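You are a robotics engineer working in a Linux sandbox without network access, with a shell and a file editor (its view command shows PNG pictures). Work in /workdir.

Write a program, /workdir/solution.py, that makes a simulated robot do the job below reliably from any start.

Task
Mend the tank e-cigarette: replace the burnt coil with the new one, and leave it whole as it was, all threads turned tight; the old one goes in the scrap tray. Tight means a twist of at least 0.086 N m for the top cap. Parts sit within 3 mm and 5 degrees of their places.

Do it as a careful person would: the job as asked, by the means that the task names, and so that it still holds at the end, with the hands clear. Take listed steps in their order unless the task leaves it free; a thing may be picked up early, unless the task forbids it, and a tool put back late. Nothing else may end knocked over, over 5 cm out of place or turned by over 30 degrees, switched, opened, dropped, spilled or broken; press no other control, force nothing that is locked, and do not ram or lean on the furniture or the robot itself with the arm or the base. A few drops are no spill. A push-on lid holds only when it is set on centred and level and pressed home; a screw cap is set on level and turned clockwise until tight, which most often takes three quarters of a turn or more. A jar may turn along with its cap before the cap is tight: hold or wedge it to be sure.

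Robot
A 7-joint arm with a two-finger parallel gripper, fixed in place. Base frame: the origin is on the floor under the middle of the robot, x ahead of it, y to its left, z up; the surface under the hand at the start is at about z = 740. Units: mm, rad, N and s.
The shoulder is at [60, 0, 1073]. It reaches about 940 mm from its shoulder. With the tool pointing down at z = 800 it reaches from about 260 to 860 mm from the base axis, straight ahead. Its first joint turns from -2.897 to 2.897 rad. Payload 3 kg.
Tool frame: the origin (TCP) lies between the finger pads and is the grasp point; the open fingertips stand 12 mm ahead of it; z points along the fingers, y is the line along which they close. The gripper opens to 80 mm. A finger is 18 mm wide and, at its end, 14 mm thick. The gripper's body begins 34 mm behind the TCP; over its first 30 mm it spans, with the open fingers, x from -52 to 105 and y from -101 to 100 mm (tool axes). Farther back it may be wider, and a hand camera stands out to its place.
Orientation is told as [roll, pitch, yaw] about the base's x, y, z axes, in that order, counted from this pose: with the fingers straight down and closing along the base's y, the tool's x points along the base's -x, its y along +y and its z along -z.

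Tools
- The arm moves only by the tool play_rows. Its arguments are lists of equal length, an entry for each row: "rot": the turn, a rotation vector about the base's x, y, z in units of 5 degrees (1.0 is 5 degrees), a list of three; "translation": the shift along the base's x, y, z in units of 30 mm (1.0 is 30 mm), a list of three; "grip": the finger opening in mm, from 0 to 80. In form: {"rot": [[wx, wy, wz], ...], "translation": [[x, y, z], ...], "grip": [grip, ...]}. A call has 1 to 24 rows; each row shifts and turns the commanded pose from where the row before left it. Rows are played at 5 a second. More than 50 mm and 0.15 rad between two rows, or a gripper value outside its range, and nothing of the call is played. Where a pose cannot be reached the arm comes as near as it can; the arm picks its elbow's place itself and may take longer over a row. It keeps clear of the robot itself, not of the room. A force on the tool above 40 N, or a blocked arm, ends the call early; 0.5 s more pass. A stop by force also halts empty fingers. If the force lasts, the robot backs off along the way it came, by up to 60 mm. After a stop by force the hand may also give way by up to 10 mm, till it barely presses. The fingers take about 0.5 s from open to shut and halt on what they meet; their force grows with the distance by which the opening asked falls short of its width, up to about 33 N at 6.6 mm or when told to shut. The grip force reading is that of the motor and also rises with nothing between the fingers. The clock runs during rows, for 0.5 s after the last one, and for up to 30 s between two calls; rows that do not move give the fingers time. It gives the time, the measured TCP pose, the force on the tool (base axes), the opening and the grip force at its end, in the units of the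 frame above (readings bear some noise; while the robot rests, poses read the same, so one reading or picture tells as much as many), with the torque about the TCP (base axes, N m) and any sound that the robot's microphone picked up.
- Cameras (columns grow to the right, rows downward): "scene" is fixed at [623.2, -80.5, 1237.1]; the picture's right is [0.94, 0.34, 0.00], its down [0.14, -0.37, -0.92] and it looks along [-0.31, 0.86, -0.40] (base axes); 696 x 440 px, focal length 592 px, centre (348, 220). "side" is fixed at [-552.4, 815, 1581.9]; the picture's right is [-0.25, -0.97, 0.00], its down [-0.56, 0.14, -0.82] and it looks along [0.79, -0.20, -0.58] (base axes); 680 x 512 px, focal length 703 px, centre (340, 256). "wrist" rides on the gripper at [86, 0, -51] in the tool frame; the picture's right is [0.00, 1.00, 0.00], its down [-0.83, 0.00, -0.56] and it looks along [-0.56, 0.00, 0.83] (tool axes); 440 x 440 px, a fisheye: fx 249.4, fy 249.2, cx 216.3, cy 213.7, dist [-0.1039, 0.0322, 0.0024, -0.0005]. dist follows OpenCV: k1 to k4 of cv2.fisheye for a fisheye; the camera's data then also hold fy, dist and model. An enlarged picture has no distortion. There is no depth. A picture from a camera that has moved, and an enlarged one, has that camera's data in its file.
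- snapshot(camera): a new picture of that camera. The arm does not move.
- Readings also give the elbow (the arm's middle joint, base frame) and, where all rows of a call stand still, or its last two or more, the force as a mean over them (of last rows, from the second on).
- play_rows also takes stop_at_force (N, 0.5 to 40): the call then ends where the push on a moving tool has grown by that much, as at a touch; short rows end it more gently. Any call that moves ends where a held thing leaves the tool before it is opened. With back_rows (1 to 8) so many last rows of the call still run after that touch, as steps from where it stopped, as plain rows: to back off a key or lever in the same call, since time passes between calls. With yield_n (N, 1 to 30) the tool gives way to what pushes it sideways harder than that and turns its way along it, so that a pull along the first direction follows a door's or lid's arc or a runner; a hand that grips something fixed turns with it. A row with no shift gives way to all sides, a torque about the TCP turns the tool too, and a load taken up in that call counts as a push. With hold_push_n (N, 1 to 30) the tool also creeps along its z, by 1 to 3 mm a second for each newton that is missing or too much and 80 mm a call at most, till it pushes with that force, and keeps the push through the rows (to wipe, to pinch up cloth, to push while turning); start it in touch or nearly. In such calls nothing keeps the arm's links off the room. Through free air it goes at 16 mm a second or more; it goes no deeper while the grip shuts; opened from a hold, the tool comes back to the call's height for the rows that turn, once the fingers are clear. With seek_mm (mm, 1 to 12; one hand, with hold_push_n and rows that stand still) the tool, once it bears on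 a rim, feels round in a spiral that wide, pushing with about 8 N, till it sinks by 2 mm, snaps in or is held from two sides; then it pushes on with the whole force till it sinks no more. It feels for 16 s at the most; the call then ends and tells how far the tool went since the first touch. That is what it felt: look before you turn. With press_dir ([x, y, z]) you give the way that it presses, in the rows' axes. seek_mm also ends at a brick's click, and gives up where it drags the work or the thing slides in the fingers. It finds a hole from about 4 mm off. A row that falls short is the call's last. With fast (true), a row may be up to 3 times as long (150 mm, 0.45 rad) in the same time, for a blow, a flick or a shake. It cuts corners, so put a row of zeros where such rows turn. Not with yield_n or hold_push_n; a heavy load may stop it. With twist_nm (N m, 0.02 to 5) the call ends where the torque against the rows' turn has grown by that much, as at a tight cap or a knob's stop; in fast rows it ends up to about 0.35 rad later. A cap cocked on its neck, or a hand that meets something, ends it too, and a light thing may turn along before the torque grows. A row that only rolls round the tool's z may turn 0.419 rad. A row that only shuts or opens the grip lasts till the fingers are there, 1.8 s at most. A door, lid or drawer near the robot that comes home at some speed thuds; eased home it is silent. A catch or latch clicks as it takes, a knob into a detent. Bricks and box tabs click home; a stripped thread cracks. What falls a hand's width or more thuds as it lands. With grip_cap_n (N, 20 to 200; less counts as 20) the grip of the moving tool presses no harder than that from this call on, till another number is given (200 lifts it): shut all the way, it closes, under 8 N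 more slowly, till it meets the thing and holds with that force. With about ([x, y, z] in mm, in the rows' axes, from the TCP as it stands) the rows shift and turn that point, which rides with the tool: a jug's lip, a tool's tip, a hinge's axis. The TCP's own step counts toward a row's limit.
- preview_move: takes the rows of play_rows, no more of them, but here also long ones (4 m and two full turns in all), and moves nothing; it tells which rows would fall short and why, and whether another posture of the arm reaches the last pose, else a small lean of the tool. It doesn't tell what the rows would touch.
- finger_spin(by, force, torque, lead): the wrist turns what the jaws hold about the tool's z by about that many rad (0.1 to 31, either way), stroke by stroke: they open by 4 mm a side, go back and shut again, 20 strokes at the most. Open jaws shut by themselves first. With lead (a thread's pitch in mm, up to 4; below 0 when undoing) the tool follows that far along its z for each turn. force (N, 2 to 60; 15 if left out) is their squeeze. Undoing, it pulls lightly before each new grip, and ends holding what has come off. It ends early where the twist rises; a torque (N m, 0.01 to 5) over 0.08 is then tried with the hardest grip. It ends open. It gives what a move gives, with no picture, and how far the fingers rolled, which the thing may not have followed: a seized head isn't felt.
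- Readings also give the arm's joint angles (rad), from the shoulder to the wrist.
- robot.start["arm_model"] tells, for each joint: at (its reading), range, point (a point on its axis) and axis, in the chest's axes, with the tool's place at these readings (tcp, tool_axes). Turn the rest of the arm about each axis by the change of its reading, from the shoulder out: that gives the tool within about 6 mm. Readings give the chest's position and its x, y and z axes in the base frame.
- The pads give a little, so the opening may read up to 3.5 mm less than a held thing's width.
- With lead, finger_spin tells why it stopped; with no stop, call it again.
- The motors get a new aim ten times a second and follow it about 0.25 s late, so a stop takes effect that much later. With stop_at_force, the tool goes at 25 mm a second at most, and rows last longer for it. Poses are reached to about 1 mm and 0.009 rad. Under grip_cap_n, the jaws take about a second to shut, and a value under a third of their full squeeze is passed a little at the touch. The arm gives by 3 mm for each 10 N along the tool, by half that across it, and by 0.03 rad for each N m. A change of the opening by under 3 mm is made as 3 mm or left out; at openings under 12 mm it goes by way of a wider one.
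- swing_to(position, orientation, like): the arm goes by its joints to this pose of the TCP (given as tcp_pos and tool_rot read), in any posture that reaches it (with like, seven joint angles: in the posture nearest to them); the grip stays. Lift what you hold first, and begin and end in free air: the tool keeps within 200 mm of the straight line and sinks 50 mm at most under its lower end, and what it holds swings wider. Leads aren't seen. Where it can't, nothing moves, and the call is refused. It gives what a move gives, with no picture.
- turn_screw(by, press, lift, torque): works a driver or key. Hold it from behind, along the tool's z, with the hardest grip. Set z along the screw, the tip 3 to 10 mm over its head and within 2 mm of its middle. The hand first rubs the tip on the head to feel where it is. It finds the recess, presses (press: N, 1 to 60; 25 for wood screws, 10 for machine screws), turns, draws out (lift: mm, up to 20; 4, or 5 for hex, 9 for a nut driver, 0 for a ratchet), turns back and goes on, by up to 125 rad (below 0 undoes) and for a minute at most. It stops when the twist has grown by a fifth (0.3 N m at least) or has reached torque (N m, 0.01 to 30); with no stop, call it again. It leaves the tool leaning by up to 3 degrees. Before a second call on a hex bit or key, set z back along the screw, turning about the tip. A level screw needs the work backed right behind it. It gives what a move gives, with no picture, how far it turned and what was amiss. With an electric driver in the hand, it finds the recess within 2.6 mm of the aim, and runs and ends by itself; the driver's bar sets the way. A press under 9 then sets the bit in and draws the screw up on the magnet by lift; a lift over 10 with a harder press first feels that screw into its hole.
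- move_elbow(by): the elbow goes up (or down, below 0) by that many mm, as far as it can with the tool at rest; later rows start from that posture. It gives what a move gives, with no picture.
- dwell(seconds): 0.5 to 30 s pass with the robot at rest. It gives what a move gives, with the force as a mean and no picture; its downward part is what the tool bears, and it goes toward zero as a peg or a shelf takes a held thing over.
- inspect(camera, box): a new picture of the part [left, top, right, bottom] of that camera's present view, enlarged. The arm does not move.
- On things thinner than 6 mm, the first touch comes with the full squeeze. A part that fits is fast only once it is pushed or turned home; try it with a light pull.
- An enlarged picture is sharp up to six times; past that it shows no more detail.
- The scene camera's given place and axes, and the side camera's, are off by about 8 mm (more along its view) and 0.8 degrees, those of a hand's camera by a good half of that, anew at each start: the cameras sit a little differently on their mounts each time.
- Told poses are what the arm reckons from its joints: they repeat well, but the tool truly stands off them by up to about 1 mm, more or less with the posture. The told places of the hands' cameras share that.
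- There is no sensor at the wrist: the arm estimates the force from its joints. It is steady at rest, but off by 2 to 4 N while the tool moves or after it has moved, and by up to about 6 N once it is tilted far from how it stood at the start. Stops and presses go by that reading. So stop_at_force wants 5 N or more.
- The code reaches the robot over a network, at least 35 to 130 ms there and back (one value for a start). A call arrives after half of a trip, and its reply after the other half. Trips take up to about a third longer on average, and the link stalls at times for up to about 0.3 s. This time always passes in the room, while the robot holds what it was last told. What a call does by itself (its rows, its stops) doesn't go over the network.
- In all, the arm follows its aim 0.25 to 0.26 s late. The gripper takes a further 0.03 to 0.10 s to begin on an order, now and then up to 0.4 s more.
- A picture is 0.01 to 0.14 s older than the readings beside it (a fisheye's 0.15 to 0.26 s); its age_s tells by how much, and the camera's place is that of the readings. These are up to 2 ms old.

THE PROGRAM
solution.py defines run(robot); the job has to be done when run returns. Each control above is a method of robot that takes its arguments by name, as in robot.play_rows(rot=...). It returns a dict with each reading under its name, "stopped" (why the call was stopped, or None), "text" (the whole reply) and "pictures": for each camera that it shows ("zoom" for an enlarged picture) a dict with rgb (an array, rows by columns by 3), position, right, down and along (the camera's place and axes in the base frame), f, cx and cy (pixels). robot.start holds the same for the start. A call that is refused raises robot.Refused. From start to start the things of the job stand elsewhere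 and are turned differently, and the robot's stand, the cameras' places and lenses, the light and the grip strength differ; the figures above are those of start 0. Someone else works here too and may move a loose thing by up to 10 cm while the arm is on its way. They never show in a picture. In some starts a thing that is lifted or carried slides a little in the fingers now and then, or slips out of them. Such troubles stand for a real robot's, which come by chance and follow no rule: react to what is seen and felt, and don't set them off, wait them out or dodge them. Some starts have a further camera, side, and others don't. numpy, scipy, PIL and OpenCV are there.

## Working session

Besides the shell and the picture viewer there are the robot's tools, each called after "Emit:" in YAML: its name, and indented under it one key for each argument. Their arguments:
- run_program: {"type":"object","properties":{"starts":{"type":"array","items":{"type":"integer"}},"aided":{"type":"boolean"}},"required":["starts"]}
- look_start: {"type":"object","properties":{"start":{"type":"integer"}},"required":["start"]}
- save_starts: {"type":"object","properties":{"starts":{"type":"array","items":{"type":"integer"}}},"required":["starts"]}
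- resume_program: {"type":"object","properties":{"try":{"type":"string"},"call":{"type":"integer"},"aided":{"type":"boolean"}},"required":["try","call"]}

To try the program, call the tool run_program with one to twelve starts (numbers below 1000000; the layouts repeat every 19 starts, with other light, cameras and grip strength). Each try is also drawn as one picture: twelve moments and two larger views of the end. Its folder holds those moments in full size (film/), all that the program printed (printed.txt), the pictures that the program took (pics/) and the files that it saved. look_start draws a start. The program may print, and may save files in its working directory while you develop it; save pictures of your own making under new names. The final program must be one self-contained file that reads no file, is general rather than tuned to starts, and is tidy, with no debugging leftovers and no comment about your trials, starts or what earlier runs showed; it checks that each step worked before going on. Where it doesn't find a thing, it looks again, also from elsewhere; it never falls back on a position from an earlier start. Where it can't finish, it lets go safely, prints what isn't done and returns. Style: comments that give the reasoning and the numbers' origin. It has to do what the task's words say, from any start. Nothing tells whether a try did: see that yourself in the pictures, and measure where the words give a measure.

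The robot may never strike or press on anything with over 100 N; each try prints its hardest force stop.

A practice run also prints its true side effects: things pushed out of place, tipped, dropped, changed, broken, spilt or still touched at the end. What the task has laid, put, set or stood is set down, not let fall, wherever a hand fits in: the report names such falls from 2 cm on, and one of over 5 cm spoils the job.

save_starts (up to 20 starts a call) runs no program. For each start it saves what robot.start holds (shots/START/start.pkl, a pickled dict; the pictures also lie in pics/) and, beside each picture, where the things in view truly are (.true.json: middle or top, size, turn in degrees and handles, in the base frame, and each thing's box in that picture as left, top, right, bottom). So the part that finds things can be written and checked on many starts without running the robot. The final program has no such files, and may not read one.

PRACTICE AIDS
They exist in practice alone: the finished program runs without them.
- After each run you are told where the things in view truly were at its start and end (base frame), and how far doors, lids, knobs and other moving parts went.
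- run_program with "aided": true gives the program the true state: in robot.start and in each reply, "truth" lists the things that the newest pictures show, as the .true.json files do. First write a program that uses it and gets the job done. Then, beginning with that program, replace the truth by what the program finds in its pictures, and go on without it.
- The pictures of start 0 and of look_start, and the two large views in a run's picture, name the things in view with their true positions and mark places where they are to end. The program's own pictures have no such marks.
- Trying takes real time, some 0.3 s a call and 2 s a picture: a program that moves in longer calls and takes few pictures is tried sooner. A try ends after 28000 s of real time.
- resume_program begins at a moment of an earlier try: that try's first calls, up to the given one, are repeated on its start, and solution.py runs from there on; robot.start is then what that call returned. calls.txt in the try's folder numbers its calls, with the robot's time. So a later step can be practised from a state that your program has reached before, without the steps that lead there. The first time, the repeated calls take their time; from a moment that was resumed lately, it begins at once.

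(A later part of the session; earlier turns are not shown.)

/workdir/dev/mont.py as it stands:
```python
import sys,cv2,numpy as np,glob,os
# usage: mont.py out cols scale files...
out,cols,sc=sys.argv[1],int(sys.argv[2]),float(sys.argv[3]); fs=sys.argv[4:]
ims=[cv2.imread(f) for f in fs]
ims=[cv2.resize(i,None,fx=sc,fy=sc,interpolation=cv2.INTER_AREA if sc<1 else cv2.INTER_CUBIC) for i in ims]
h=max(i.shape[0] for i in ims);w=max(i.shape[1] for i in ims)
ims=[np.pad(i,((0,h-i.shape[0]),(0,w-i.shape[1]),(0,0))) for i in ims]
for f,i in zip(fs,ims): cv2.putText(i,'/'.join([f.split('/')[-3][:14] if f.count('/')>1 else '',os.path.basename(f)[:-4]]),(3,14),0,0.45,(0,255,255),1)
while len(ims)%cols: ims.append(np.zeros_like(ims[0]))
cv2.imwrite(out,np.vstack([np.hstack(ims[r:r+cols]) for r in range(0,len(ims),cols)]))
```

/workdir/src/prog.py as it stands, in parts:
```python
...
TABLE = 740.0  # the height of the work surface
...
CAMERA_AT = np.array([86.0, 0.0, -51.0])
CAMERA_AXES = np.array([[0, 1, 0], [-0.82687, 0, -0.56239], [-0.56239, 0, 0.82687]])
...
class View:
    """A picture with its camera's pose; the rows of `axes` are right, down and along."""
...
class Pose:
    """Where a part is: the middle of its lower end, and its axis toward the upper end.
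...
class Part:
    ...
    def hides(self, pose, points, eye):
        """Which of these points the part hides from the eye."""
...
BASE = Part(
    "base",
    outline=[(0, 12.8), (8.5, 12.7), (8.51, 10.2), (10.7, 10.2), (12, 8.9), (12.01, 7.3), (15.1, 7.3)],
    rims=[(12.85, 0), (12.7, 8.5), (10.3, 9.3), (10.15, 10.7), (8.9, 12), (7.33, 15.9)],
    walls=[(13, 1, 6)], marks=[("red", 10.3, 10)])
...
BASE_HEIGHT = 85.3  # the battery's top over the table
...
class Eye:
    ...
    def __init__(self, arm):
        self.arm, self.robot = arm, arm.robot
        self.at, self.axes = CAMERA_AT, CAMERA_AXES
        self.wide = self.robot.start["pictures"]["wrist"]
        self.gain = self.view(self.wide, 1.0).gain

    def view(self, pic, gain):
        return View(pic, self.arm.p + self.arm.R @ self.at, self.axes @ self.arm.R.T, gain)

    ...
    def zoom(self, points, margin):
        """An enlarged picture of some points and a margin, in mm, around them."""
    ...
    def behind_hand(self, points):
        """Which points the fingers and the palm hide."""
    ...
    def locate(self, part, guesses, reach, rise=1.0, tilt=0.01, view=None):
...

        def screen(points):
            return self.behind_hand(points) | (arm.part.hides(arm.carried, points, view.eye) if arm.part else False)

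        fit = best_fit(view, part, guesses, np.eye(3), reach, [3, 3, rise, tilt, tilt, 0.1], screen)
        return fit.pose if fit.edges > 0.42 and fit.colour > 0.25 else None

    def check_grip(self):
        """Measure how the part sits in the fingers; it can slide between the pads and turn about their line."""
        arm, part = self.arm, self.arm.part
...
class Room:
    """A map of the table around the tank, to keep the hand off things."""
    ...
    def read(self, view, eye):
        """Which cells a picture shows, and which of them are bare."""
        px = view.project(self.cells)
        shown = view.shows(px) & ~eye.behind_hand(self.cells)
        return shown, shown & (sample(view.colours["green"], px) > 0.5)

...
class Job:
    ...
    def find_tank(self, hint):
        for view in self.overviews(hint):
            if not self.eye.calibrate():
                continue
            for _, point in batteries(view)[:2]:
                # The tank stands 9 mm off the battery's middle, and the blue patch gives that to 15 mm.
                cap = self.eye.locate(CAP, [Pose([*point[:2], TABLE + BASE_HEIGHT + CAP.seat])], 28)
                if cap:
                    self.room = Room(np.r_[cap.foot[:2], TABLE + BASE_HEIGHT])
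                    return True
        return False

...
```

```bash
cd /workdir; cut -c1-250 runs/020_start0/printed.txt | head -85; python dev/mont.py /tmp/m.png 5 0.6 runs/020_start0/fit0{01,02,03,04,05,06,07,08,09,10,11,12,13,14,15}.jpg
```

```text
  1 t=2 play_r n=9  p=[350.2, 472.0, 1059.0] q7=-0.00 o=79.9 F=[0.6, -1.3, -1.9] 
  3 t=4 play_r n=3  p=[350.2, 471.9, 1059.1] q7=-0.00 o=43.9 F=[0.5, -1.3, -2.0] 
   fit001 fingers    n=13 reach=8 foot [ 349.32  473.55 1062.64] axis [-0.002 -0.005 -1.   ] edges 0.93 colour 1.00  (2.9 px/mm, 0.2s)
      camera [ 86.95  -1.61 -47.43] [0.02 0.05 0.09] True
   fit002 top cap    n=1 reach=28 foot [421.31 564.47 837.41] axis [0.006 0.003 1.   ] edges 0.76 colour 0.99  (3.8 px/mm, 0.2s)
  6 t=6 play_r n=2  p=[362.5, 471.8, 1060.2] q7=-0.01 o=43.9 F=[0.5, 0.2, -2.4] 
  8 t=8 play_r n=6  p=[321.7, 651.7, 1059.9] q7=0.17 o=43.9 F=[0.0, -1.6, -1.5] 
 10 t=10 play_r n=8  p=[542.6, 510.4, 1060.2] q7=-0.24 o=43.9 F=[1.1, -0.4, -0.8] 
 12 t=12 play_r n=3  p=[542.2, 510.8, 1060.3] q7=-0.24 o=79.9 F=[1.2, -0.4, -0.8] 
 13 t=14 play_r n=6  p=[362.2, 471.7, 1060.1] q7=-0.01 o=79.9 F=[1.6, -0.9, -1.5] 
   fit003 new coil   n=38 reach=11 foot [553.31 530.1  747.63] axis [-0.212 -0.975 -0.063] edges 0.67 colour 1.00  (3.0 px/mm, 1.2s)
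Done: find the e-cigarette, the tray and the new coil
 17 t=17 play_r n=3  p=[362.1, 471.7, 1060.1] q7=-0.01 o=43.9 F=[1.7, -0.9, -1.6] 
 18 t=20 play_r n=11  p=[421.1, 564.9, 917.4] q7=-0.04 o=43.9 F=[1.3, -0.7, -1.1] 
   fit004 top cap    n=4 reach=5 foot [423.64 565.57 836.49] axis [0.007 0.001 1.   ] edges 0.84 colour 0.99  (5.6 px/mm, 0.2s)
 20 t=21 play_r n=4  p=[423.9, 565.2, 910.4] q7=-0.04 o=41.0 F=[0.3, -0.3, -1.4] 
   fit005 top cap    n=1 reach=10 foot [423.89 565.7  836.37] axis [0.008 0.002 1.   ] edges 0.83 colour 0.98  (5.0 px/mm, 0.1s)
 22 t=23 play_r n=2  p=[424.3, 566.5, 910.4] q7=-0.04 o=41.0 F=[1.0, -1.4, -2.3] 
 23 t=25 play_r n=8 {'stop_at_force': 9} p=[424.5, 566.5, 869.9] q7=-0.04 o=41.0 F=[1.0, -0.4, -0.1] 
   fit006 top cap    n=1 reach=4 foot [424.26 565.89 836.44] axis [0.009 0.001 1.   ] edges 0.78 colour 0.99  (4.7 px/mm, 0.1s)
 25 t=26 play_r n=2  p=[424.7, 565.3, 870.1] q7=-0.04 o=41.0 F=[0.4, -0.2, -0.1] 
 26 t=27 play_r n=2  p=[424.1, 566.5, 869.0] q7=-0.04 o=41.0 F=[0.2, -0.6, 1.0] 
 27 t=28 play_r n=2  p=[424.7, 565.4, 870.2] q7=-0.04 o=41.0 F=[0.9, -0.2, -0.9] 
 28 t=29 play_r n=2  p=[424.6, 566.2, 869.8] q7=-0.04 o=41.0 F=[0.8, -1.1, -1.0] 
 29 t=30 play_r n=3 {'grip_cap_n': 33} p=[424.6, 566.2, 869.9] q7=-0.04 o=25.2 F=[1.1, -1.0, -1.1] 
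 30 t=95 finger n=0 {'by': -20, 'force': 25, 'lead': -0.85} p=[424.7, 564.1, 879.8] q7=-3.28 o=25.6 F=[0.5, -0.3, -2.6] fingers rolled: -16.232 strokes: 6 stopped: it has come off its thread and is still held
 31 t=96 play_r n=3 {'grip_cap_n': 33} p=[424.7, 564.1, 879.6] q7=-3.28 o=25.2 F=[0.5, -0.4, -2.6] 
 32 t=97 play_r n=4  p=[423.9, 564.6, 900.2] q7=-3.29 o=25.2 F=[0.5, -0.5, -1.7] 
   fit007 top cap    n=3 reach=4 foot [424.09 564.84 864.14] axis [-0.01  -0.016  1.   ] edges 0.71 colour 1.00  (4.4 px/mm, 0.2s)
      held [-0.43  0.18 36.05] [ 0.002 -0.01  -1.   ] True
 35 t=103 play_r n=24  p=[364.3, 509.0, 910.0] q7=-0.51 o=25.2 F=[2.3, 1.1, -2.0] 
 36 t=106 play_r n=11  p=[351.3, 497.3, 788.3] q7=0.20 o=25.2 F=[1.2, -0.6, -1.4] 
   fit008 top cap    n=3 reach=4 foot [351.39 497.77 752.28] axis [ 0.006 -0.008  1.   ] edges 0.77 colour 0.95  (4.6 px/mm, 0.2s)
      held [-0.46  0.3  36.02] [ 0.003 -0.013 -1.   ] True
 38 t=107 play_r n=2  p=[351.3, 497.4, 785.4] q7=0.21 o=25.2 F=[1.6, 0.3, -1.0] 
 39 t=109 play_r n=6 {'stop_at_force': 6} p=[350.9, 497.6, 775.9] q7=0.21 o=25.2 F=[0.7, -0.6, -1.4] 
 40 t=110 play_r n=3  p=[351.0, 497.6, 775.9] q7=0.21 o=39.2 F=[0.7, -0.7, -1.1] 
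 41 t=112 play_r n=3  p=[350.6, 497.4, 815.5] q7=0.19 o=39.2 F=[1.5, -0.3, -3.7] 
Done: unscrew the top cap
 42 t=113 play_r n=3  p=[350.5, 497.4, 815.5] q7=0.19 o=44.3 F=[1.5, -0.4, -3.6] 
 43 t=116 play_r n=9  p=[424.8, 566.0, 887.0] q7=0.13 o=44.3 F=[1.8, -0.9, -1.1] 
   fit009 glass      n=4 reach=5 foot [424.1  565.05 833.28] axis [ 0.007 -0.001  1.   ] edges 0.83 colour 0.75  (7.4 px/mm, 0.1s)
 45 t=117 play_r n=4  p=[423.9, 564.7, 893.5] q7=0.14 o=41.0 F=[1.6, 0.7, -2.9] 
   fit010 glass      n=1 reach=10 foot [423.42 564.27 833.97] axis [0.016 0.01  1.   ] edges 0.85 colour 0.77  (6.6 px/mm, 0.1s)
 47 t=119 play_r n=2  p=[423.9, 564.8, 893.5] q7=0.14 o=41.0 F=[1.2, 0.3, -2.4] 
 48 t=121 play_r n=8 {'stop_at_force': 9} p=[424.0, 564.5, 855.2] q7=0.15 o=41.0 F=[1.5, -0.6, -0.2] 
   fit011 glass      n=1 reach=4 foot [423.52 563.95 833.03] axis [0.011 0.006 1.   ] edges 0.83 colour 0.87  (7.6 px/mm, 0.1s)
 50 t=122 play_r n=2  p=[423.6, 564.0, 853.5] q7=0.15 o=41.0 F=[1.5, -0.8, -1.0] 
 51 t=124 play_r n=3 {'grip_cap_n': 20} p=[423.6, 564.0, 853.5] q7=0.15 o=25.2 F=[1.5, -0.7, -1.1] 
 52 t=125 play_r n=5  p=[423.6, 564.0, 884.7] q7=0.14 o=25.2 F=[1.4, -1.2, -3.7] 
   fit012 glass      n=3 reach=4 foot [424.21 565.03 863.89] axis [0.007 0.    1.   ] edges 0.83 colour 0.83  (7.1 px/mm, 0.1s)
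      held [-1.15  0.08 20.81] [-0.006 -0.008 -1.   ] True
 55 t=129 play_r n=10  p=[415.4, 462.8, 773.0] q7=-0.16 o=25.2 F=[1.8, -1.5, -1.0] 
   fit013 glass      n=3 reach=4 foot [415.6  464.06 752.15] axis [ 0.011 -0.     1.   ] edges 0.92 colour 0.91  (7.2 px/mm, 0.1s)
      held [-1.2   0.07 20.85] [-0.006 -0.008 -1.   ] True
 57 t=130 play_r n=2  p=[416.8, 462.9, 771.1] q7=-0.16 o=25.2 F=[1.2, -2.3, 0.0] 
 58 t=132 play_r n=6 {'stop_at_force': 6} p=[416.1, 463.7, 759.9] q7=-0.15 o=25.2 F=[1.4, 0.1, 0.7] 
 59 t=133 play_r n=3  p=[416.7, 462.6, 758.8] q7=-0.15 o=39.2 F=[1.2, 0.4, -0.3] 
 60 t=134 play_r n=3  p=[416.3, 462.5, 799.2] q7=-0.17 o=39.2 F=[2.9, -0.6, -2.1] 
Done: lift off the glass
 61 t=135 play_r n=3  p=[416.3, 462.5, 799.2] q7=-0.17 o=44.3 F=[2.9, -0.6, -1.9] 
 62 t=138 play_r n=9  p=[423.4, 565.0, 884.3] q7=0.13 o=44.3 F=[1.2, -2.0, -1.0] 
   fit014 burnt coil n=4 reach=5 foot [424.27 565.37 832.87] axis [0.01  0.004 1.   ] edges 0.72 colour 0.00  (9.5 px/mm, 0.2s)
 64 t=139 play_r n=3  p=[423.5, 565.0, 884.5] q7=0.13 o=44.3 F=[1.1, -1.9, -0.8] 
 65 t=141 play_r n=4  p=[423.3, 563.5, 884.4] q7=0.15 o=44.3 F=[1.6, -1.3, -1.6] 
   fit015 burnt coil n=4 reach=5 foot [423.96 565.02 833.11] axis [0.013 0.007 1.   ] edges 0.72 colour 0.00  (9.6 px/mm, 0.2s)
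 67 t=142 play_r n=3  p=[423.2, 563.5, 884.4] q7=0.15 o=44.3 F=[1.7, -1.3, -1.6] 
 68 t=144 play_r n=4  p=[423.2, 563.5, 884.4] q7=0.15 o=44.3 F=[1.6, -1.2, -1.7] 
   fit016 burnt coil n=4 reach=5 foot [423.89 565.03 833.15] axis [0.012 0.007 1.   ] edges 0.73 colour 0.00  (9.6 px/mm, 0.2s)
 70 t=145 play_r n=3  p=[423.2, 563.5, 884.4] q7=0.15 o=44.3 F=[1.5, -1.2, -1.6] 
 71 t=146 play_r n=4  p=[424.2, 564.9, 884.4] q7=0.13 o=44.3 F=[2.3, -1.9, -1.0] 
   fit017 burnt coil n=4 reach=5 foot [424.31 565.16 833.13] axis [0.01  0.007 1.   ] edges 0.72 colour 0.00  (9.5 px/mm, 0.2s)
 73 t=148 play_r n=3  p=[424.2, 564.9, 884.4] q7=0.13 o=44.3 F=[2.2, -1.9, -0.9] 
 74 t=149 play_r n=4  p=[423.5, 563.6, 884.8] q7=0.15 o=44.3 F=[2.2, -1.3, -1.9] 
   fit018 burnt coil n=4 reach=5 foot [424.3  565.22 833.27] axis [0.009 0.001 1.   ] edges 0.71 colour 0.00  (9.6 px/mm, 0.2s)
 76 t=151 play_r n=3  p=[423.5, 563.5, 884.8] q7=0.15 o=44.3 F=[2.3, -1.4, -1.8] 
 77 t=152 play_r n=4  p=[423.4, 563.6, 884.8] q7=0.15 o=44.3 F=[2.3, -1.4, -1.8] 
   fit019 burnt coil n=4 reach=5 foot [423.99 564.83 833.6 ] axis [0.012 0.008 1.   ] edges 0.70 colour 0.00  (9.6 px/mm, 0.2s)
Stopped: couldn't take off the burnt coil. Not done: put the burnt coil in the tray; push in the new coil; set the glass on; screw the top cap tight.
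 79 t=154 play_r n=3  p=[423.1, 563.8, 883.8] q7=0.14 o=58.0 F=[2.5, -1.7, -1.5] 
 80 t=155 play_r n=3  p=[423.4, 564.0, 929.7] q7=0.13 o=58.0 F=[2.3, -1.3, -2.5] 
 81 t=157 play_r n=5  p=[423.0, 563.6, 1039.4] q7=0.09 o=58.0 F=[-0.3, -0.5, 0.0] 
```

View /tmp/m.png

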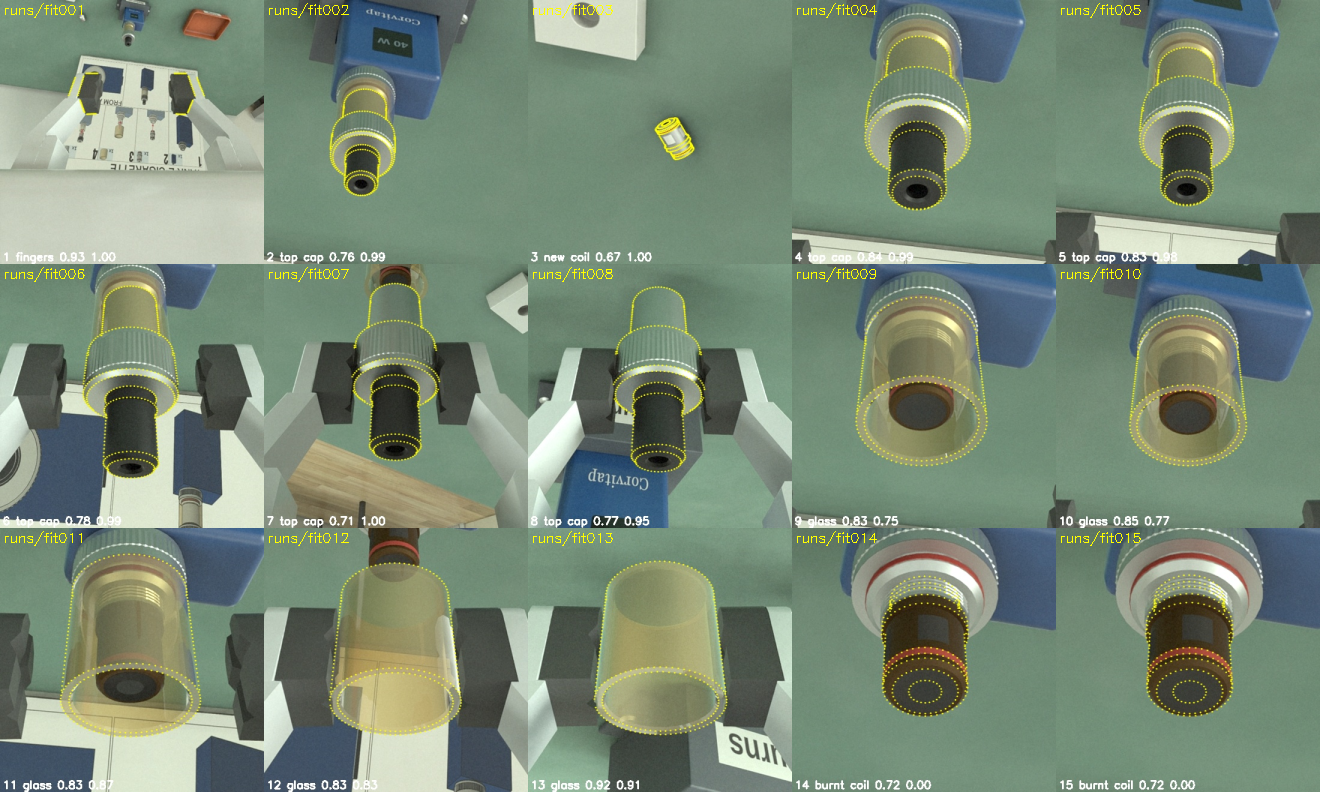

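```bash
cd /workdir; python - <<'E'
s=open('src/prog.py').read()
s=s.replace('''        self.at, self.axes = CAMERA_AT, CAMERA_AXES
        self.wide''','''        self.at, self.axes = CAMERA_AT, CAMERA_AXES
        self.room = None
        self.wide''')
s=s.replace('''        def screen(points):
            return self.behind_hand(points) | (arm.part.hides(arm.carried, points, view.eye) if arm.part else False)
''','''        def screen(points):
            hidden = self.behind_hand(points)
            if arm.part:
                hidden |= arm.part.hides(arm.carried, points, view.eye)
            if self.room and part is not BASE:
                hidden |= BASE.hides(Pose(self.room.base), points, view.eye)
            return hidden
''')
s=s.replace("self.room = Room(np.r_[cap.foot[:2], TABLE + BASE_HEIGHT])","self.room = self.eye.room = Room(np.r_[cap.foot[:2], TABLE + BASE_HEIGHT])")
open('src/prog.py','w').write(s)
E
cat > dev/mk.sh <<'E'
#!/bin/sh
cd /workdir; cat src/prog.py dev/debug.py > solution.py; python -c "import solution"
E
chmod +x dev/mk.sh; dev/mk.sh
```

```text
(no output)
```

Emit:
run_program:
  starts: [0]
  aided: true

```text
start 0: the program ran to its end; ended at 379 s after 270 calls; force stops 0; side effects: none; picture: runs/021_start0/film.png
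truly, at the start (base frame, mm): tank glass middle [424.0, 566.0, 846.0], turned -45.0 degrees; new coil middle [555.0, 520.0, 747.0], turned -102.0 degrees; top cap middle [424.0, 566.0, 855.0], turned -45.0 degrees; mouthpiece middle [424.0, 566.0, 877.0], turned -45.0 degrees; scrap tray top [269.0, 721.0, 744.0], turned -45.0 degrees; returned e-cigarette middle [418.0, 572.0, 793.0], turned -45.0 degrees; coil block middle [537.0, 438.0, 748.0], turned -45.0 degrees
truly, at the end (base frame, mm): tank glass middle [327.0, 541.0, 752.0], turned -44.0 degrees; new coil middle [424.0, 565.0, 844.0], turned -69.0 degrees; top cap middle [370.0, 482.0, 757.0], turned -44.0 degrees; mouthpiece middle [370.0, 482.0, 779.0], turned -44.0 degrees; burnt coil middle [268.0, 722.0, 754.0], turned -28.0 degrees; scrap tray top [269.0, 721.0, 744.0], turned -45.0 degrees; returned e-cigarette middle [418.0, 572.0, 793.0], turned -45.0 degrees; scrap tray middle [269.0, 721.0, 751.0], turned -45.0 degrees; coil block middle [537.0, 438.0, 748.0], turned -45.0 degrees; tank leaflet middle [575.0, 848.0, 873.0], turned -42.0 degrees
=74.2 F=[0.2, -1.3, 0.0] 
243 t=352 play_r n=3  p=[325.4, 540.6, 935.1] q7=0.17 o=74.2 F=[1.4, -0.3, -2.4] 
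244 t=353 play_r n=3  p=[325.4, 540.6, 934.9] q7=0.17 o=79.9 F=[1.6, -0.3, -2.5] 
245 t=355 play_r n=6  p=[325.1, 540.9, 1060.4] q7=0.08 o=79.9 F=[0.0, -1.0, -1.3] 
246 t=356 play_r n=3  p=[365.0, 473.3, 1059.5] q7=0.02 o=79.9 F=[0.6, -0.2, -1.6] 
   fit073 glass      n=19 reach=13 foot [369.17 485.55 739.53] axis [0.004 0.006 1.   ] edges 0.39 colour 0.00  (3.5 px/mm, 0.4s)
   fit074 glass      n=19 reach=13 foot [283.56 662.69 752.45] axis [-0.75   0.662  0.004] edges 0.37 colour 0.02  (2.8 px/mm, 0.4s)
   fit075 glass      n=19 reach=13 foot [223.19 714.05 756.45] axis [-0.354  0.935  0.003] edges 0.29 colour 0.00  (2.3 px/mm, 0.4s)
   fit076 glass      n=19 reach=13 foot [238.9  690.62 756.5 ] axis [0.654 0.756 0.001] edges 0.30 colour 0.00  (2.5 px/mm, 0.4s)
253 t=361 play_r n=6  p=[325.1, 653.1, 1061.3] q7=0.34 o=79.9 F=[1.1, -1.7, -2.5] 
   fit077 glass      n=19 reach=13 foot [324.43 703.57 752.72] axis [-0.667  0.744 -0.018] edges 0.32 colour 0.00  (3.6 px/mm, 0.4s)
   fit078 glass      n=19 reach=13 foot [285.66 662.31 752.54] axis [-0.706  0.708  0.001] edges 0.39 colour 0.00  (3.3 px/mm, 0.4s)
   fit079 glass      n=19 reach=13 foot [ 463.7  1197.62  752.56] axis [-0.677  0.736 -0.004] edges 0.27 colour 0.00  (1.5 px/mm, 0.4s)
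   fit080 glass      n=19 reach=13 foot [202.4  704.03 752.54] axis [ 0.931  0.366 -0.006] edges 0.27 colour 0.06  (3.1 px/mm, 0.4s)
260 t=366 play_r n=8  p=[544.8, 511.8, 1060.3] q7=-0.06 o=79.9 F=[-0.2, -1.2, -1.8] 
   fit081 glass      n=19 reach=13 foot [325.03 540.98 740.4 ] axis [-0.003 -0.004  1.   ] edges 0.75 colour 0.36  (1.9 px/mm, 0.4s)
264 t=371 play_r n=16  p=[324.1, 541.3, 888.3] q7=0.21 o=60.1 F=[-1.1, -1.2, -0.9] 
   fit082 glass      n=19 reach=12 foot [325.83 540.64 741.5 ] axis [ 0.004 -0.001  1.   ] edges 0.88 colour 0.23  (6.4 px/mm, 0.4s)
While trying to put the glass on: the glass isn't where it was.
266 t=373 play_r n=3  p=[324.1, 541.3, 888.4] q7=0.21 o=74.2 F=[-1.1, -1.2, -0.9] 
267 t=374 play_r n=3  p=[324.4, 540.9, 933.2] q7=0.17 o=74.2 F=[0.8, -0.6, -1.8] 
Stopped: couldn't put the glass on. Not done: set the glass on; screw the top cap tight.
268 t=376 play_r n=3  p=[324.4, 540.8, 933.0] q7=0.18 o=79.9 F=[0.5, -0.6, -2.3] 
269 t=377 play_r n=3  p=[324.7, 540.8, 978.5] q7=0.14 o=79.9 F=[0.9, -1.0, -2.1] 
270 t=378 play_r n=4  p=[324.2, 541.1, 1040.2] q7=0.10 o=79.9 F=[0.1, -0.9, -2.5]
```

```bash
cd /workdir; cut -c1-220 runs/021_start0/printed.txt | sed -n '62,190p'
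```

```text
 63 t=145 play_r n=3  p=[326.0, 540.5, 799.5] q7=0.58 o=38.9 F=[2.8, 0.2, -1.3] 
Done: lift off the glass
 64 t=146 play_r n=3  p=[326.5, 540.1, 799.4] q7=0.57 o=43.9 F=[1.7, 0.4, -1.6] 
 65 t=148 play_r n=9  p=[424.1, 565.5, 884.8] q7=0.13 o=43.9 F=[0.3, -1.0, -1.4] 
   fit014 burnt coil n=4 reach=5 foot [423.88 565.94 833.09] axis [0.011 0.005 1.   ] edges 0.78 colour 0.99  (9.5 px/mm, 0.2s)
 67 t=150 play_r n=4  p=[423.9, 565.9, 894.5] q7=0.13 o=28.8 F=[1.4, -0.6, -2.5] 
   fit015 burnt coil n=1 reach=10 foot [424.02 565.78 832.81] axis [0.013 0.01  1.   ] edges 0.81 colour 1.00  (8.6 px/mm, 0.1s)
 69 t=151 play_r n=2  p=[423.9, 565.9, 894.5] q7=0.13 o=28.8 F=[1.3, -0.8, -2.5] 
 70 t=154 play_r n=8 {'stop_at_force': 9} p=[423.7, 566.2, 855.1] q7=0.15 o=28.8 F=[1.9, -0.8, 0.7] 
   fit016 burnt coil n=1 reach=4 foot [424.04 565.85 832.32] axis [0.011 0.005 1.   ] edges 0.81 colour 0.98  (10.1 px/mm, 0.1s)
 72 t=155 play_r n=2  p=[423.8, 565.8, 853.9] q7=0.15 o=28.8 F=[1.6, -1.1, 0.7] 
 73 t=156 play_r n=2  p=[424.9, 566.3, 853.9] q7=0.14 o=28.8 F=[0.5, -1.1, 0.1] 
 74 t=157 play_r n=2  p=[424.4, 565.7, 854.2] q7=0.14 o=28.8 F=[0.6, -0.2, 0.1] 
 75 t=158 play_r n=3 {'grip_cap_n': 33} p=[424.2, 565.5, 854.7] q7=0.14 o=11.9 F=[0.3, -0.5, 0.6] 
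 76 t=161 play_r n=9  p=[423.6, 565.9, 857.0] q7=-0.76 o=11.9 F=[2.0, -1.0, -2.8] 
 77 t=163 play_r n=9  p=[424.3, 565.1, 857.7] q7=0.14 o=11.9 F=[1.5, 0.4, -1.5] 
 78 t=165 play_r n=9  p=[424.3, 565.8, 860.7] q7=-0.77 o=11.9 F=[2.2, -1.4, 0.6] 
 79 t=168 play_r n=9  p=[424.8, 565.8, 860.5] q7=0.15 o=11.9 F=[1.0, -0.6, 1.4] 
 80 t=170 play_r n=9  p=[424.4, 565.9, 860.7] q7=-0.76 o=11.9 F=[1.4, -1.4, 1.9] heard: pop
 81 t=173 play_r n=9  p=[423.8, 565.2, 861.9] q7=0.14 o=11.9 F=[1.9, -1.5, -1.2] 
 82 t=175 play_r n=9  p=[424.4, 565.4, 862.5] q7=-0.77 o=11.9 F=[-0.8, -1.4, -1.5] 
 83 t=177 play_r n=9  p=[424.3, 565.4, 862.6] q7=0.14 o=11.9 F=[0.9, -0.5, -1.0] 
   fit017 base       n=9 reach=2 foot [423.56 564.64 824.38] axis [ 0.009 -0.002  1.   ] edges 0.89 colour 1.00  (9.9 px/mm, 0.2s)
 85 t=179 play_r n=2  p=[424.5, 565.1, 871.5] q7=0.14 o=11.9 F=[0.2, 0.2, -3.4] 
 86 t=182 play_r n=11  p=[267.6, 719.0, 871.2] q7=0.16 o=11.9 F=[0.9, -2.3, -2.0] 
   fit018 burnt coil n=3 reach=4 foot [267.83 719.62 848.87] axis [-0.005 -0.017  1.   ] edges 0.81 colour 0.99  (9.6 px/mm, 0.1s)
      held [-0.23  0.   22.34] [-0.001 -0.002 -1.   ] True
 89 t=184 play_r n=6  p=[267.9, 721.4, 796.7] q7=0.16 o=11.9 F=[1.9, -0.6, -0.3] 
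   fit019 burnt coil n=3 reach=4 foot [268.1  721.58 774.42] axis [-0.004 -0.003  1.   ] edges 0.81 colour 1.00  (9.6 px/mm, 0.1s)
      held [-0.19 -0.01 22.28] [ 0.002 -0.002 -1.   ] True
 91 t=185 play_r n=2  p=[268.0, 721.3, 776.1] q7=0.16 o=11.9 F=[0.3, -0.9, -0.1] 
 92 t=187 play_r n=6 {'stop_at_force': 6} p=[268.3, 721.7, 765.3] q7=0.15 o=11.9 F=[1.1, -1.2, -0.1] 
 93 t=188 play_r n=3  p=[268.2, 721.7, 765.3] q7=0.15 o=25.9 F=[1.0, -1.1, 0.0] 
 94 t=189 play_r n=3  p=[268.2, 721.5, 805.1] q7=0.15 o=25.9 F=[1.0, 0.1, -0.8] 
Done: put the burnt coil in the tray
 95 t=193 play_r n=17  p=[551.4, 520.2, 889.5] q7=0.10 o=59.8 F=[-0.2, -0.8, -1.8] 
   fit020 new coil   n=38 reach=12 foot [556.4  529.68 745.98] axis [-0.215 -0.975 -0.053] edges 0.81 colour 1.00  (6.5 px/mm, 1.2s)
 98 t=200 play_r n=23  p=[555.1, 520.3, 792.1] q7=-1.82 o=36.7 F=[0.7, -2.0, -1.3] 
   fit021 new coil   n=5 reach=10 foot [556.49 529.18 745.42] axis [-0.212 -0.976 -0.053] edges 0.77 colour 0.95  (8.9 px/mm, 0.3s)
100 t=202 play_r n=2  p=[554.3, 518.9, 792.2] q7=-1.83 o=36.7 F=[0.9, -1.1, -1.6] 
101 t=204 play_r n=9 {'stop_at_force': 9} p=[553.8, 518.6, 753.1] q7=-1.83 o=36.7 F=[1.4, -1.6, 0.4] 
   fit022 new coil   n=5 reach=4 foot [556.49 529.55 746.  ] axis [-0.215 -0.975 -0.056] edges 0.83 colour 0.93  (10.5 px/mm, 0.2s)
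103 t=205 play_r n=2  p=[554.7, 519.7, 752.0] q7=-1.82 o=36.7 F=[0.9, -0.8, 0.3] 
104 t=206 play_r n=2  p=[554.7, 519.7, 752.0] q7=-1.82 o=36.7 F=[0.8, -1.4, 1.9] 
105 t=207 play_r n=2  p=[554.4, 519.3, 752.0] q7=-1.82 o=36.7 F=[3.1, -0.5, 1.7] 
106 t=209 play_r n=3 {'grip_cap_n': 33} p=[554.4, 519.4, 752.0] q7=-1.82 o=20.2 F=[1.2, -0.9, 2.1] 
107 t=210 play_r n=2  p=[553.5, 519.1, 762.8] q7=-1.82 o=20.2 F=[1.0, -1.3, -2.1] 
   fit023 new coil   n=3 reach=4 foot [555.79 529.03 756.19] axis [-0.217 -0.975 -0.049] edges 0.84 colour 0.86  (10.0 px/mm, 0.1s)
      held [  0.09 -10.19   6.61] [-0.     0.999  0.049] True
110 t=215 play_r n=22  p=[269.0, 606.1, 766.1] q7=0.21 o=20.2 F=[0.5, -1.0, -2.1] 
   fit024 new coil   n=3 reach=4 foot [278.65 602.69 759.49] axis [-0.946  0.321 -0.049] edges 0.85 colour 0.99  (10.2 px/mm, 0.1s)
      held [  0.13 -10.24   6.61] [-0.003  0.999  0.049] True
112 t=217 play_r n=2  p=[269.0, 606.1, 763.8] q7=0.23 o=20.2 F=[0.0, -0.7, -1.9] 
113 t=218 play_r n=6 {'stop_at_force': 6} p=[269.4, 605.8, 753.3] q7=0.23 o=20.2 F=[0.4, 0.2, -0.7] 
114 t=220 play_r n=3  p=[269.2, 605.8, 753.2] q7=0.23 o=34.2 F=[0.2, 0.0, -0.8] 
115 t=221 play_r n=3  p=[269.0, 605.7, 793.3] q7=0.21 o=34.2 F=[1.3, 0.1, -3.3] 
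116 t=223 play_r n=7  p=[269.6, 605.5, 890.5] q7=0.18 o=60.5 F=[2.0, -1.1, -2.7] 
   fit025 new coil   n=38 reach=12 foot [277.27 602.25 746.93] axis [-0.944  0.325 -0.052] edges 0.71 colour 1.00  (6.8 px/mm, 0.9s)
119 t=228 play_r n=18  p=[261.9, 608.2, 792.1] q7=1.64 o=29.2 F=[0.5, -0.6, -2.1] 
   fit026 new coil   n=5 reach=10 foot [278.08 601.78 745.7 ] axis [-0.944  0.326 -0.048] edges 0.83 colour 1.00  (8.5 px/mm, 0.3s)
121 t=230 play_r n=2  p=[263.6, 607.6, 792.2] q7=1.64 o=29.2 F=[0.5, -0.6, -1.8] 
122 t=232 play_r n=8 {'stop_at_force': 9} p=[263.4, 606.9, 752.6] q7=1.64 o=29.2 F=[2.6, -1.8, -0.8] 
   fit027 new coil   n=5 reach=4 foot [278.51 601.68 745.82] axis [-0.944  0.327 -0.052] edges 0.81 colour 0.97  (10.9 px/mm, 0.2s)
124 t=233 play_r n=2  p=[263.6, 607.2, 752.2] q7=1.65 o=29.5 F=[3.7, -3.0, 1.8] 
125 t=234 play_r n=2  p=[263.2, 607.0, 752.2] q7=1.65 o=29.2 F=[4.2, -1.8, 3.2] 
126 t=236 play_r n=3 {'grip_cap_n': 33} p=[261.9, 607.2, 752.0] q7=1.65 o=13.3 F=[3.2, -1.0, 1.6] 
127 t=237 play_r n=2  p=[262.1, 607.1, 761.9] q7=1.65 o=13.3 F=[0.0, -1.0, -1.9] 
   fit028 new coil   n=3 reach=4 foot [277.82 601.67 755.44] axis [-0.942  0.331 -0.05 ] edges 0.78 colour 0.79  (10.2 px/mm, 0.1s)
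      held [-16.65   0.05   6.43] [0.999 0.003 0.052] True
129 t=242 play_r n=24  p=[426.0, 558.8, 886.6] q7=0.45 o=13.3 F=[3.4, 3.8, -0.4] 
130 t=244 play_r n=2  p=[426.2, 558.8, 886.5] q7=0.45 o=13.3 F=[3.3, 4.0, -0.6] 
131 t=244 play_r n=2  p=[426.5, 559.1, 885.3] q7=0.45 o=13.3 F=[3.9, 4.4, -0.1] 
   fit029 base       n=1 reach=5 foot [424.44 566.84 826.49] axis [ 0.005 -0.012  1.   ] edges 0.77 colour 0.50  (6.7 px/mm, 0.1s)
133 t=246 play_r n=2  p=[427.3, 560.2, 861.0] q7=0.42 o=13.3 F=[4.9, 3.6, 1.6] 
   fit030 new coil   n=3 reach=4 foot [424.62 566.83 844.85] axis [0.004 0.003 1.   ] edges 0.79 colour 0.59  (10.2 px/mm, 0.1s)
      held [-16.49   0.02   6.32] [0.999 0.006 0.052] True
135 t=247 play_r n=2  p=[427.4, 560.3, 862.6] q7=0.43 o=13.3 F=[4.7, 3.5, 0.1] 
136 t=248 play_r n=2  p=[427.2, 560.2, 861.4] q7=0.43 o=13.3 F=[4.2, 3.2, 0.8] 
137 t=252 play_r n=15 {'stop_at_force': 15} p=[427.4, 560.5, 850.4] q7=0.41 o=13.3 F=[3.6, 1.4, 10.4] heard: snap
138 t=254 play_r n=3  p=[427.3, 560.4, 850.4] q7=0.41 o=27.4 F=[4.2, 3.9, -0.1] 
139 t=254 play_r n=2  p=[426.5, 560.1, 870.8] q7=0.43 o=27.4 F=[4.4, 4.2, -1.8] 
140 t=256 play_r n=3  p=[426.5, 560.1, 870.7] q7=0.43 o=44.3 F=[4.4, 4.1, -1.7] 
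141 t=262 play_r n=24  p=[423.5, 566.3, 888.4] q7=0.26 o=44.3 F=[2.8, -1.5, -2.5] 
142 t=263 play_r n=3  p=[423.7, 566.3, 888.7] q7=0.14 o=44.3 F=[0.5, -0.7, -1.8] 
   fit031 new coil   n=4 reach=5 foot [424.48 565.85 832.55] axis [ 0.008 -0.001  1.   ] edges 0.91 colour 1.00  (9.8 px/mm, 0.2s)
Done: push in the new coil
144 t=265 play_r n=7  p=[326.4, 540.1, 889.7] q7=0.16 o=60.1 F=[1.9, -0.3, -1.8] 
   fit032 glass      n=19 reach=12 foot [325.87 540.3  741.18] axis [ 0.006 -0.001  1.   ] edges 0.91 colour 0.20  (6.5 px/mm, 0.3s)
While trying to put the glass on: the glass isn't where it was.
146 t=267 play_r n=3  p=[326.5, 540.1, 889.7] q7=0.16 o=74.2 F=[1.8, -0.2, -1.8] 
147 t=268 play_r n=3  p=[326.2, 540.9, 934.5] q7=0.13 o=74.2 F=[0.4, 0.2, -0.9] 
148 t=270 play_r n=3  p=[326.3, 541.0, 934.5] q7=0.13 o=79.9 F=[0.5, 0.4, -0.9] 
149 t=271 play_r n=6  p=[326.3, 540.4, 1060.3] q7=0.06 o=79.9 F=[1.4, -1.4, -2.7] 
150 t=273 play_r n=3  p=[364.6, 473.7, 1059.6] q7=0.02 o=79.9 F=[0.2, 0.1, -0.8] 
   fit033 glass      n=19 reach=13 foot [305.01 703.31 752.51] axis [ 1.    -0.016 -0.001] edges 0.28 colour 0.09  (2.9 px/mm, 0.3s)
   fit034 glass      n=19 reach=13 foot [220.91 708.85 756.41] axis [0.622 0.783 0.007] edges 0.34 colour 0.00  (2.3 px/mm, 0.4s)
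   fit035 glass      n=19 reach=13 foot [324.72 541.36 740.17] axis [0.004 0.008 1.   ] edges 0.68 colour 0.05  (3.4 px/mm, 0.4s)
   fit036 glass      n=19 reach=13 foot [284.24 662.92 752.27] axis [-0.773  0.634  0.015] edges 0.34 colour 0.00  (2.9 px/mm, 0.4s)
157 t=277 play_r n=6  p=[325.6, 653.3, 1059.7] q7=0.30 o=79.9 F=[1.2, -0.9, -2.0] 
   fit037 glass      n=19 reach=13 foot [ 443.66 1215.15  752.6 ] axis [-0.678  0.735 -0.009] edges 0.30 colour 0.00  (1.5 px/mm, 0.4s)
   fit038 glass      n=19 reach=13 foot [276.78 670.63 739.94] axis [ 0.01  -0.022  1.   ] edges 0.28 colour 0.43  (3.2 px/mm, 0.3s)
   fit039 glass      n=19 reach=13 foot [319.1  699.12 752.58] axis [-0.641  0.768 -0.008] edges 0.25 colour 0.00  (3.6 px/mm, 0.3s)
   fit040 glass      n=19 reach=13 foot [193.64 710.92 752.66] axis [ 0.927  0.376 -0.01 ] edges 0.28 colour 0.00  (3.1 px/mm, 0.4s)
164 t=281 play_r n=8  p=[544.2, 512.2, 1060.2] q7=-0.09 o=79.9 F=[-0.3, 0.9, -1.9] 
   fit041 glass      n=19 reach=13 foot [325.32 540.47 740.45] axis [-0.     0.001  1.   ] edges 0.72 colour 0.32  (1.9 px/mm, 0.5s)
168 t=286 play_r n=16  p=[324.9, 540.3, 890.1] q7=0.17 o=60.1 F=[1.1, -0.4, -2.0] 
   fit042 glass      n=19 reach=12 foot [325.8  540.56 741.3 ] axis [0.005 0.001 1.   ] edges 0.90 colour 0.19  (6.4 px/mm, 0.4s)
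While trying to put the glass on: the glass isn't where it was.
170 t=288 play_r n=3  p=[324.9, 540.3, 890.3] q7=0.17 o=74.2 F=[1.2, -0.4, -2.0] 
171 t=289 play_r n=3  p=[324.3, 540.1, 935.0] q7=0.14 o=74.2 F=[0.7, -0.5, -3.2] 
172 t=291 play_r n=3  p=[324.3, 540.1, 935.0] q7=0.14 o=79.9 F=[0.7, -0.5, -3.2] 
173 t=292 play_r n=6  p=[324.2, 540.1, 1059.8] q7=0.07 o=79.9 F=[0.9, -0.3, -1.5] 
174 t=294 play_r n=3  p=[365.3, 473.5, 1060.1] q7=0.02 o=79.9 F=[1.2, 0.9, -0.6] 
   fit043 glass      n=19 reach=13 foot [369.42 484.44 740.03] axis [ 0.016 -0.02   1.   ] edges 0.39 colour 0.00  (3.5 px/mm, 0.4s)
   fit044 glass      n=19 reach=13 foot [220.61 688.93 752.44] axis [-0.365  0.931 -0.001] edges 0.27 colour 0.06  (2.3 px/mm, 0.4s)
   fit045 glass      n=19 reach=13 foot [305.48 704.6  752.52] axis [ 1.    -0.016 -0.   ] edges 0.35 colour 0.08  (2.9 px/mm, 0.4s)
   fit046 glass      n=19 reach=13 foot [246.04 683.36 756.43] axis [0.622 0.783 0.004] edges 0.29 colour 0.00  (2.6 px/mm, 0.4s)
181 t=298 play_r n=6  p=[324.8, 653.0, 1059.6] q7=0.32 o=79.9 F=[1.6, -1.6, -1.1] 
   fit047 glass      n=19 reach=13 foot [304.91 702.63 752.56] axis [ 0.66   0.751 -0.004] edges 0.26 colour 0.00  (3.7 px/mm, 0.4s)
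   fit048 glass      n=19 reach=13 foot [ 458.78 1198.83  752.68] axis [-0.689  0.725 -0.012] edges 0.31 colour 0.00  (1.5 px/mm, 0.4s)
   fit049 glass      n=19 reach=13 foot [283.94 664.21 752.54] axis [-0.724  0.69  -0.   ] edges 0.37 colour 0.00  (3.3 px/mm, 0.4s)
   fit050 glass      n=19 reach=13 foot [277.57 704.39 756.55] axis [-0.766  0.642 -0.   ] edges 0.19 colour 0.27  (3.5 px/mm, 0.4s)
188 t=302 play_r n=8  p=[544.6, 512.7, 1060.9] q7=-0.07 o=79.9 F=[0.1, 0.3, -1.3] 
   fit051 glass      n=19 reach=13 foot [325.53 541.37 740.55] axis [0.002 0.002 1.   ] edges 0.72 colour 0.29  (1.9 px/mm, 0.5s)
192 t=307 play_r n=16  p=[325.3, 541.3, 889.9] q7=0.19 o=60.1 F=[1.1, -0.2, -0.1] 
   fit052 glass      n=19 reach=12 foot [325.91 540.4  741.18] axis [ 0.006 -0.002  1.   ] edges 0.86 colour 0.16  (6.5 px/mm, 0.4s)
While trying to put the glass on: the glass isn't where it was.
194 t=309 play_r n=3  p=[325.3, 541.2, 890.1] q7=0.18 o=74.2 F=[1.2, -0.1, -0.1] 
195 t=310 play_r n=3  p=[324.7, 541.4, 934.7] q7=0.15 o=74.2 F=[1.5, -0.6, -1.6] 
```

```bash
cd /workdir; ls runs/021_start0/pics | head -80 | tr '\n' ' '; python dev/mont.py /tmp/m.png 5 0.6 runs/021_start0/fit0{17,19,20,22,23,27,28,29,30,31,32,35,41,33,38}.jpg
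```

```text
000_scene.json 000_scene.png 000_side.json 000_side.png 000_wrist.json 000_wrist.png 002_wrist.json 002_wrist.png 004_zoom.json 004_zoom.png 005_zoom.json 005_zoom.png 008_wrist.json 008_wrist.png 010_wrist.json 010_wrist.png 012_wrist.json 012_wrist.png 016_wrist.json 016_wrist.png 017_zoom.json 017_zoom.png 018_zoom.json 018_zoom.png 022_zoom.json 022_zoom.png 024_zoom.json 024_zoom.png 028_zoom.json 028_zoom.png 040_wrist.json 040_wrist.png 041_zoom.json 041_zoom.png 045_zoom.json 045_zoom.png 054_zoom.json 054_zoom.png 056_zoom.json 056_zoom.png 059_zoom.json 059_zoom.png 066_wrist.json 066_wrist.png 067_zoom.json 067_zoom.png 070_zoom.json 070_zoom.png 078_zoom.json 078_zoom.png 080_zoom.json 080_zoom.png 083_zoom.json 083_zoom.png 099_zoom.json 099_zoom.png 102_wrist.json 102_wrist.png 103_zoom.json 103_zoom.png 105_zoom.json 105_zoom.png 112_zoom.json 112_zoom.png 113_wrist.json 113_wrist.png 116_zoom.json 116_zoom.png 119_zoom.json 119_zoom.png 126_wrist.json 126_wrist.png 127_zoom.json 127_zoom.png 129_zoom.json 129_zoom.png 136_zoom.json 136_zoom.png 137_wrist.json 137_wrist.png 
```

View /tmp/m.png

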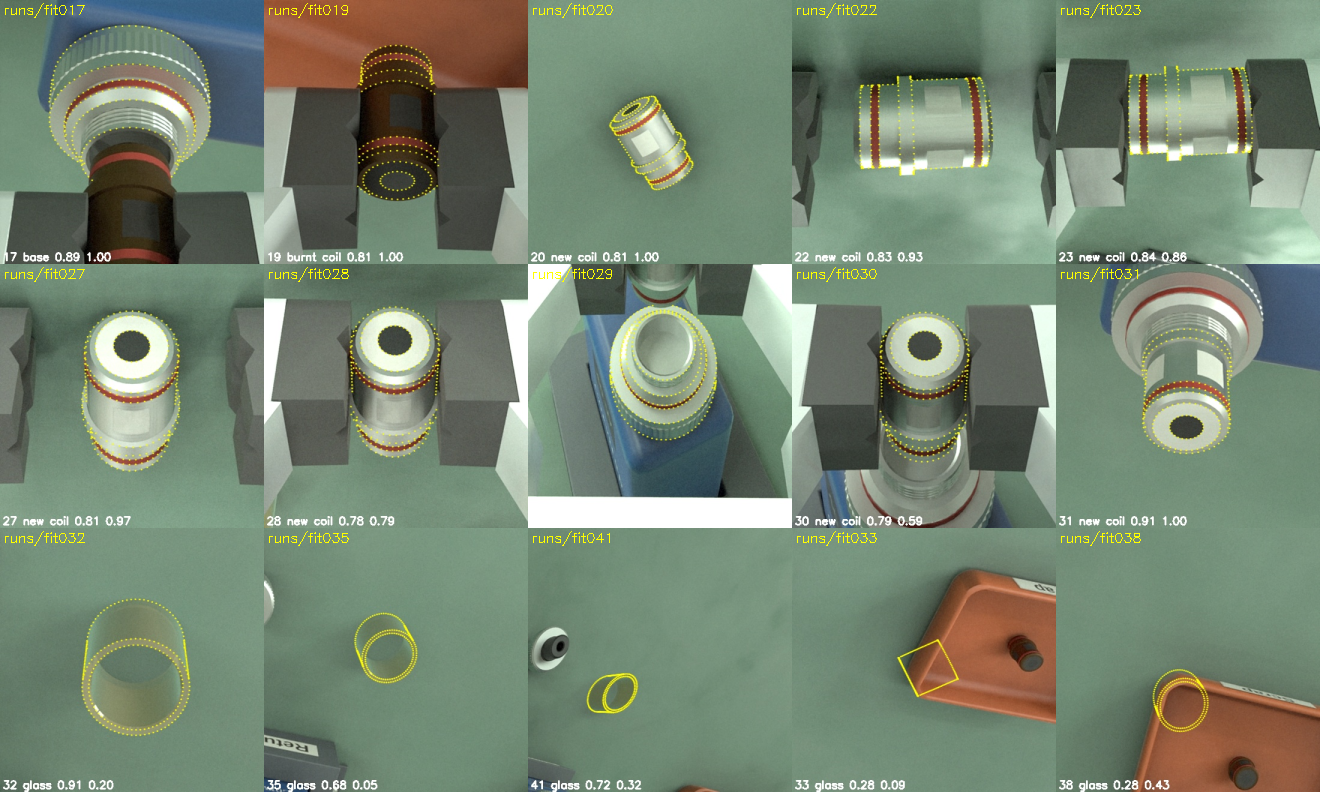

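```bash
cd /workdir; grep -n "zoom\|inspect" runs/021_start0/calls.txt | sed -n '30,36p' | cut -c1-150; ls runs/021_start0/pics/*zoom.png | sed -n '31,36p;41p'; cat > dev/c1.py <<'E'
import sys,json,cv2,numpy as np,glob
sys.path.insert(0,'src'); import prog
from PIL import Image
def load(f):
    j=json.load(open(f.replace('.png','.json'))); j['rgb']=np.array(Image.open(f).convert('RGB'))
    return prog.View(j,j['position'],[j['right'],j['down'],j['along']])
fs=sorted(glob.glob('runs/021_start0/pics/*zoom.png'))
rows=[]
for f in [fs[int(a)] for a in sys.argv[1:]]:
    v=load(f)
    r,g,b=np.log(cv2.GaussianBlur(v.rgb,(0,0),1.5)+6).transpose(2,0,1)
    w,c=r-g,b-g
    t=[np.clip(v.rgb[:,:,::-1]*1.3,0,255).astype(np.uint8)]
    for x in ((w+0.27)/0.4,(-c-0.2)/0.4,((w-c)+0.06)/0.6):
        t.append(cv2.applyColorMap((np.clip(x,0,1)*255).astype(np.uint8),cv2.COLORMAP_TURBO))
    rows.append(np.hstack([cv2.resize(x,(280,280)) for x in t]))
cv2.imwrite('/tmp/m.png',np.vstack(rows))
E
python dev/c1.py 9 32 36
```

```text
132:132 244.6 s inspect
134:134 245.8 s inspect
143:143 262.9 s inspect
145:145 265.2 s inspect
152:152 272.8 s inspect
153:153 272.9 s inspect
154:154 273.4 s inspect
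runs/021_start0/pics/155_zoom.png
runs/021_start0/pics/165_zoom.png
runs/021_start0/pics/167_zoom.png
runs/021_start0/pics/175_zoom.png
runs/021_start0/pics/176_zoom.png
runs/021_start0/pics/177_zoom.png
runs/021_start0/pics/184_zoom.png
```

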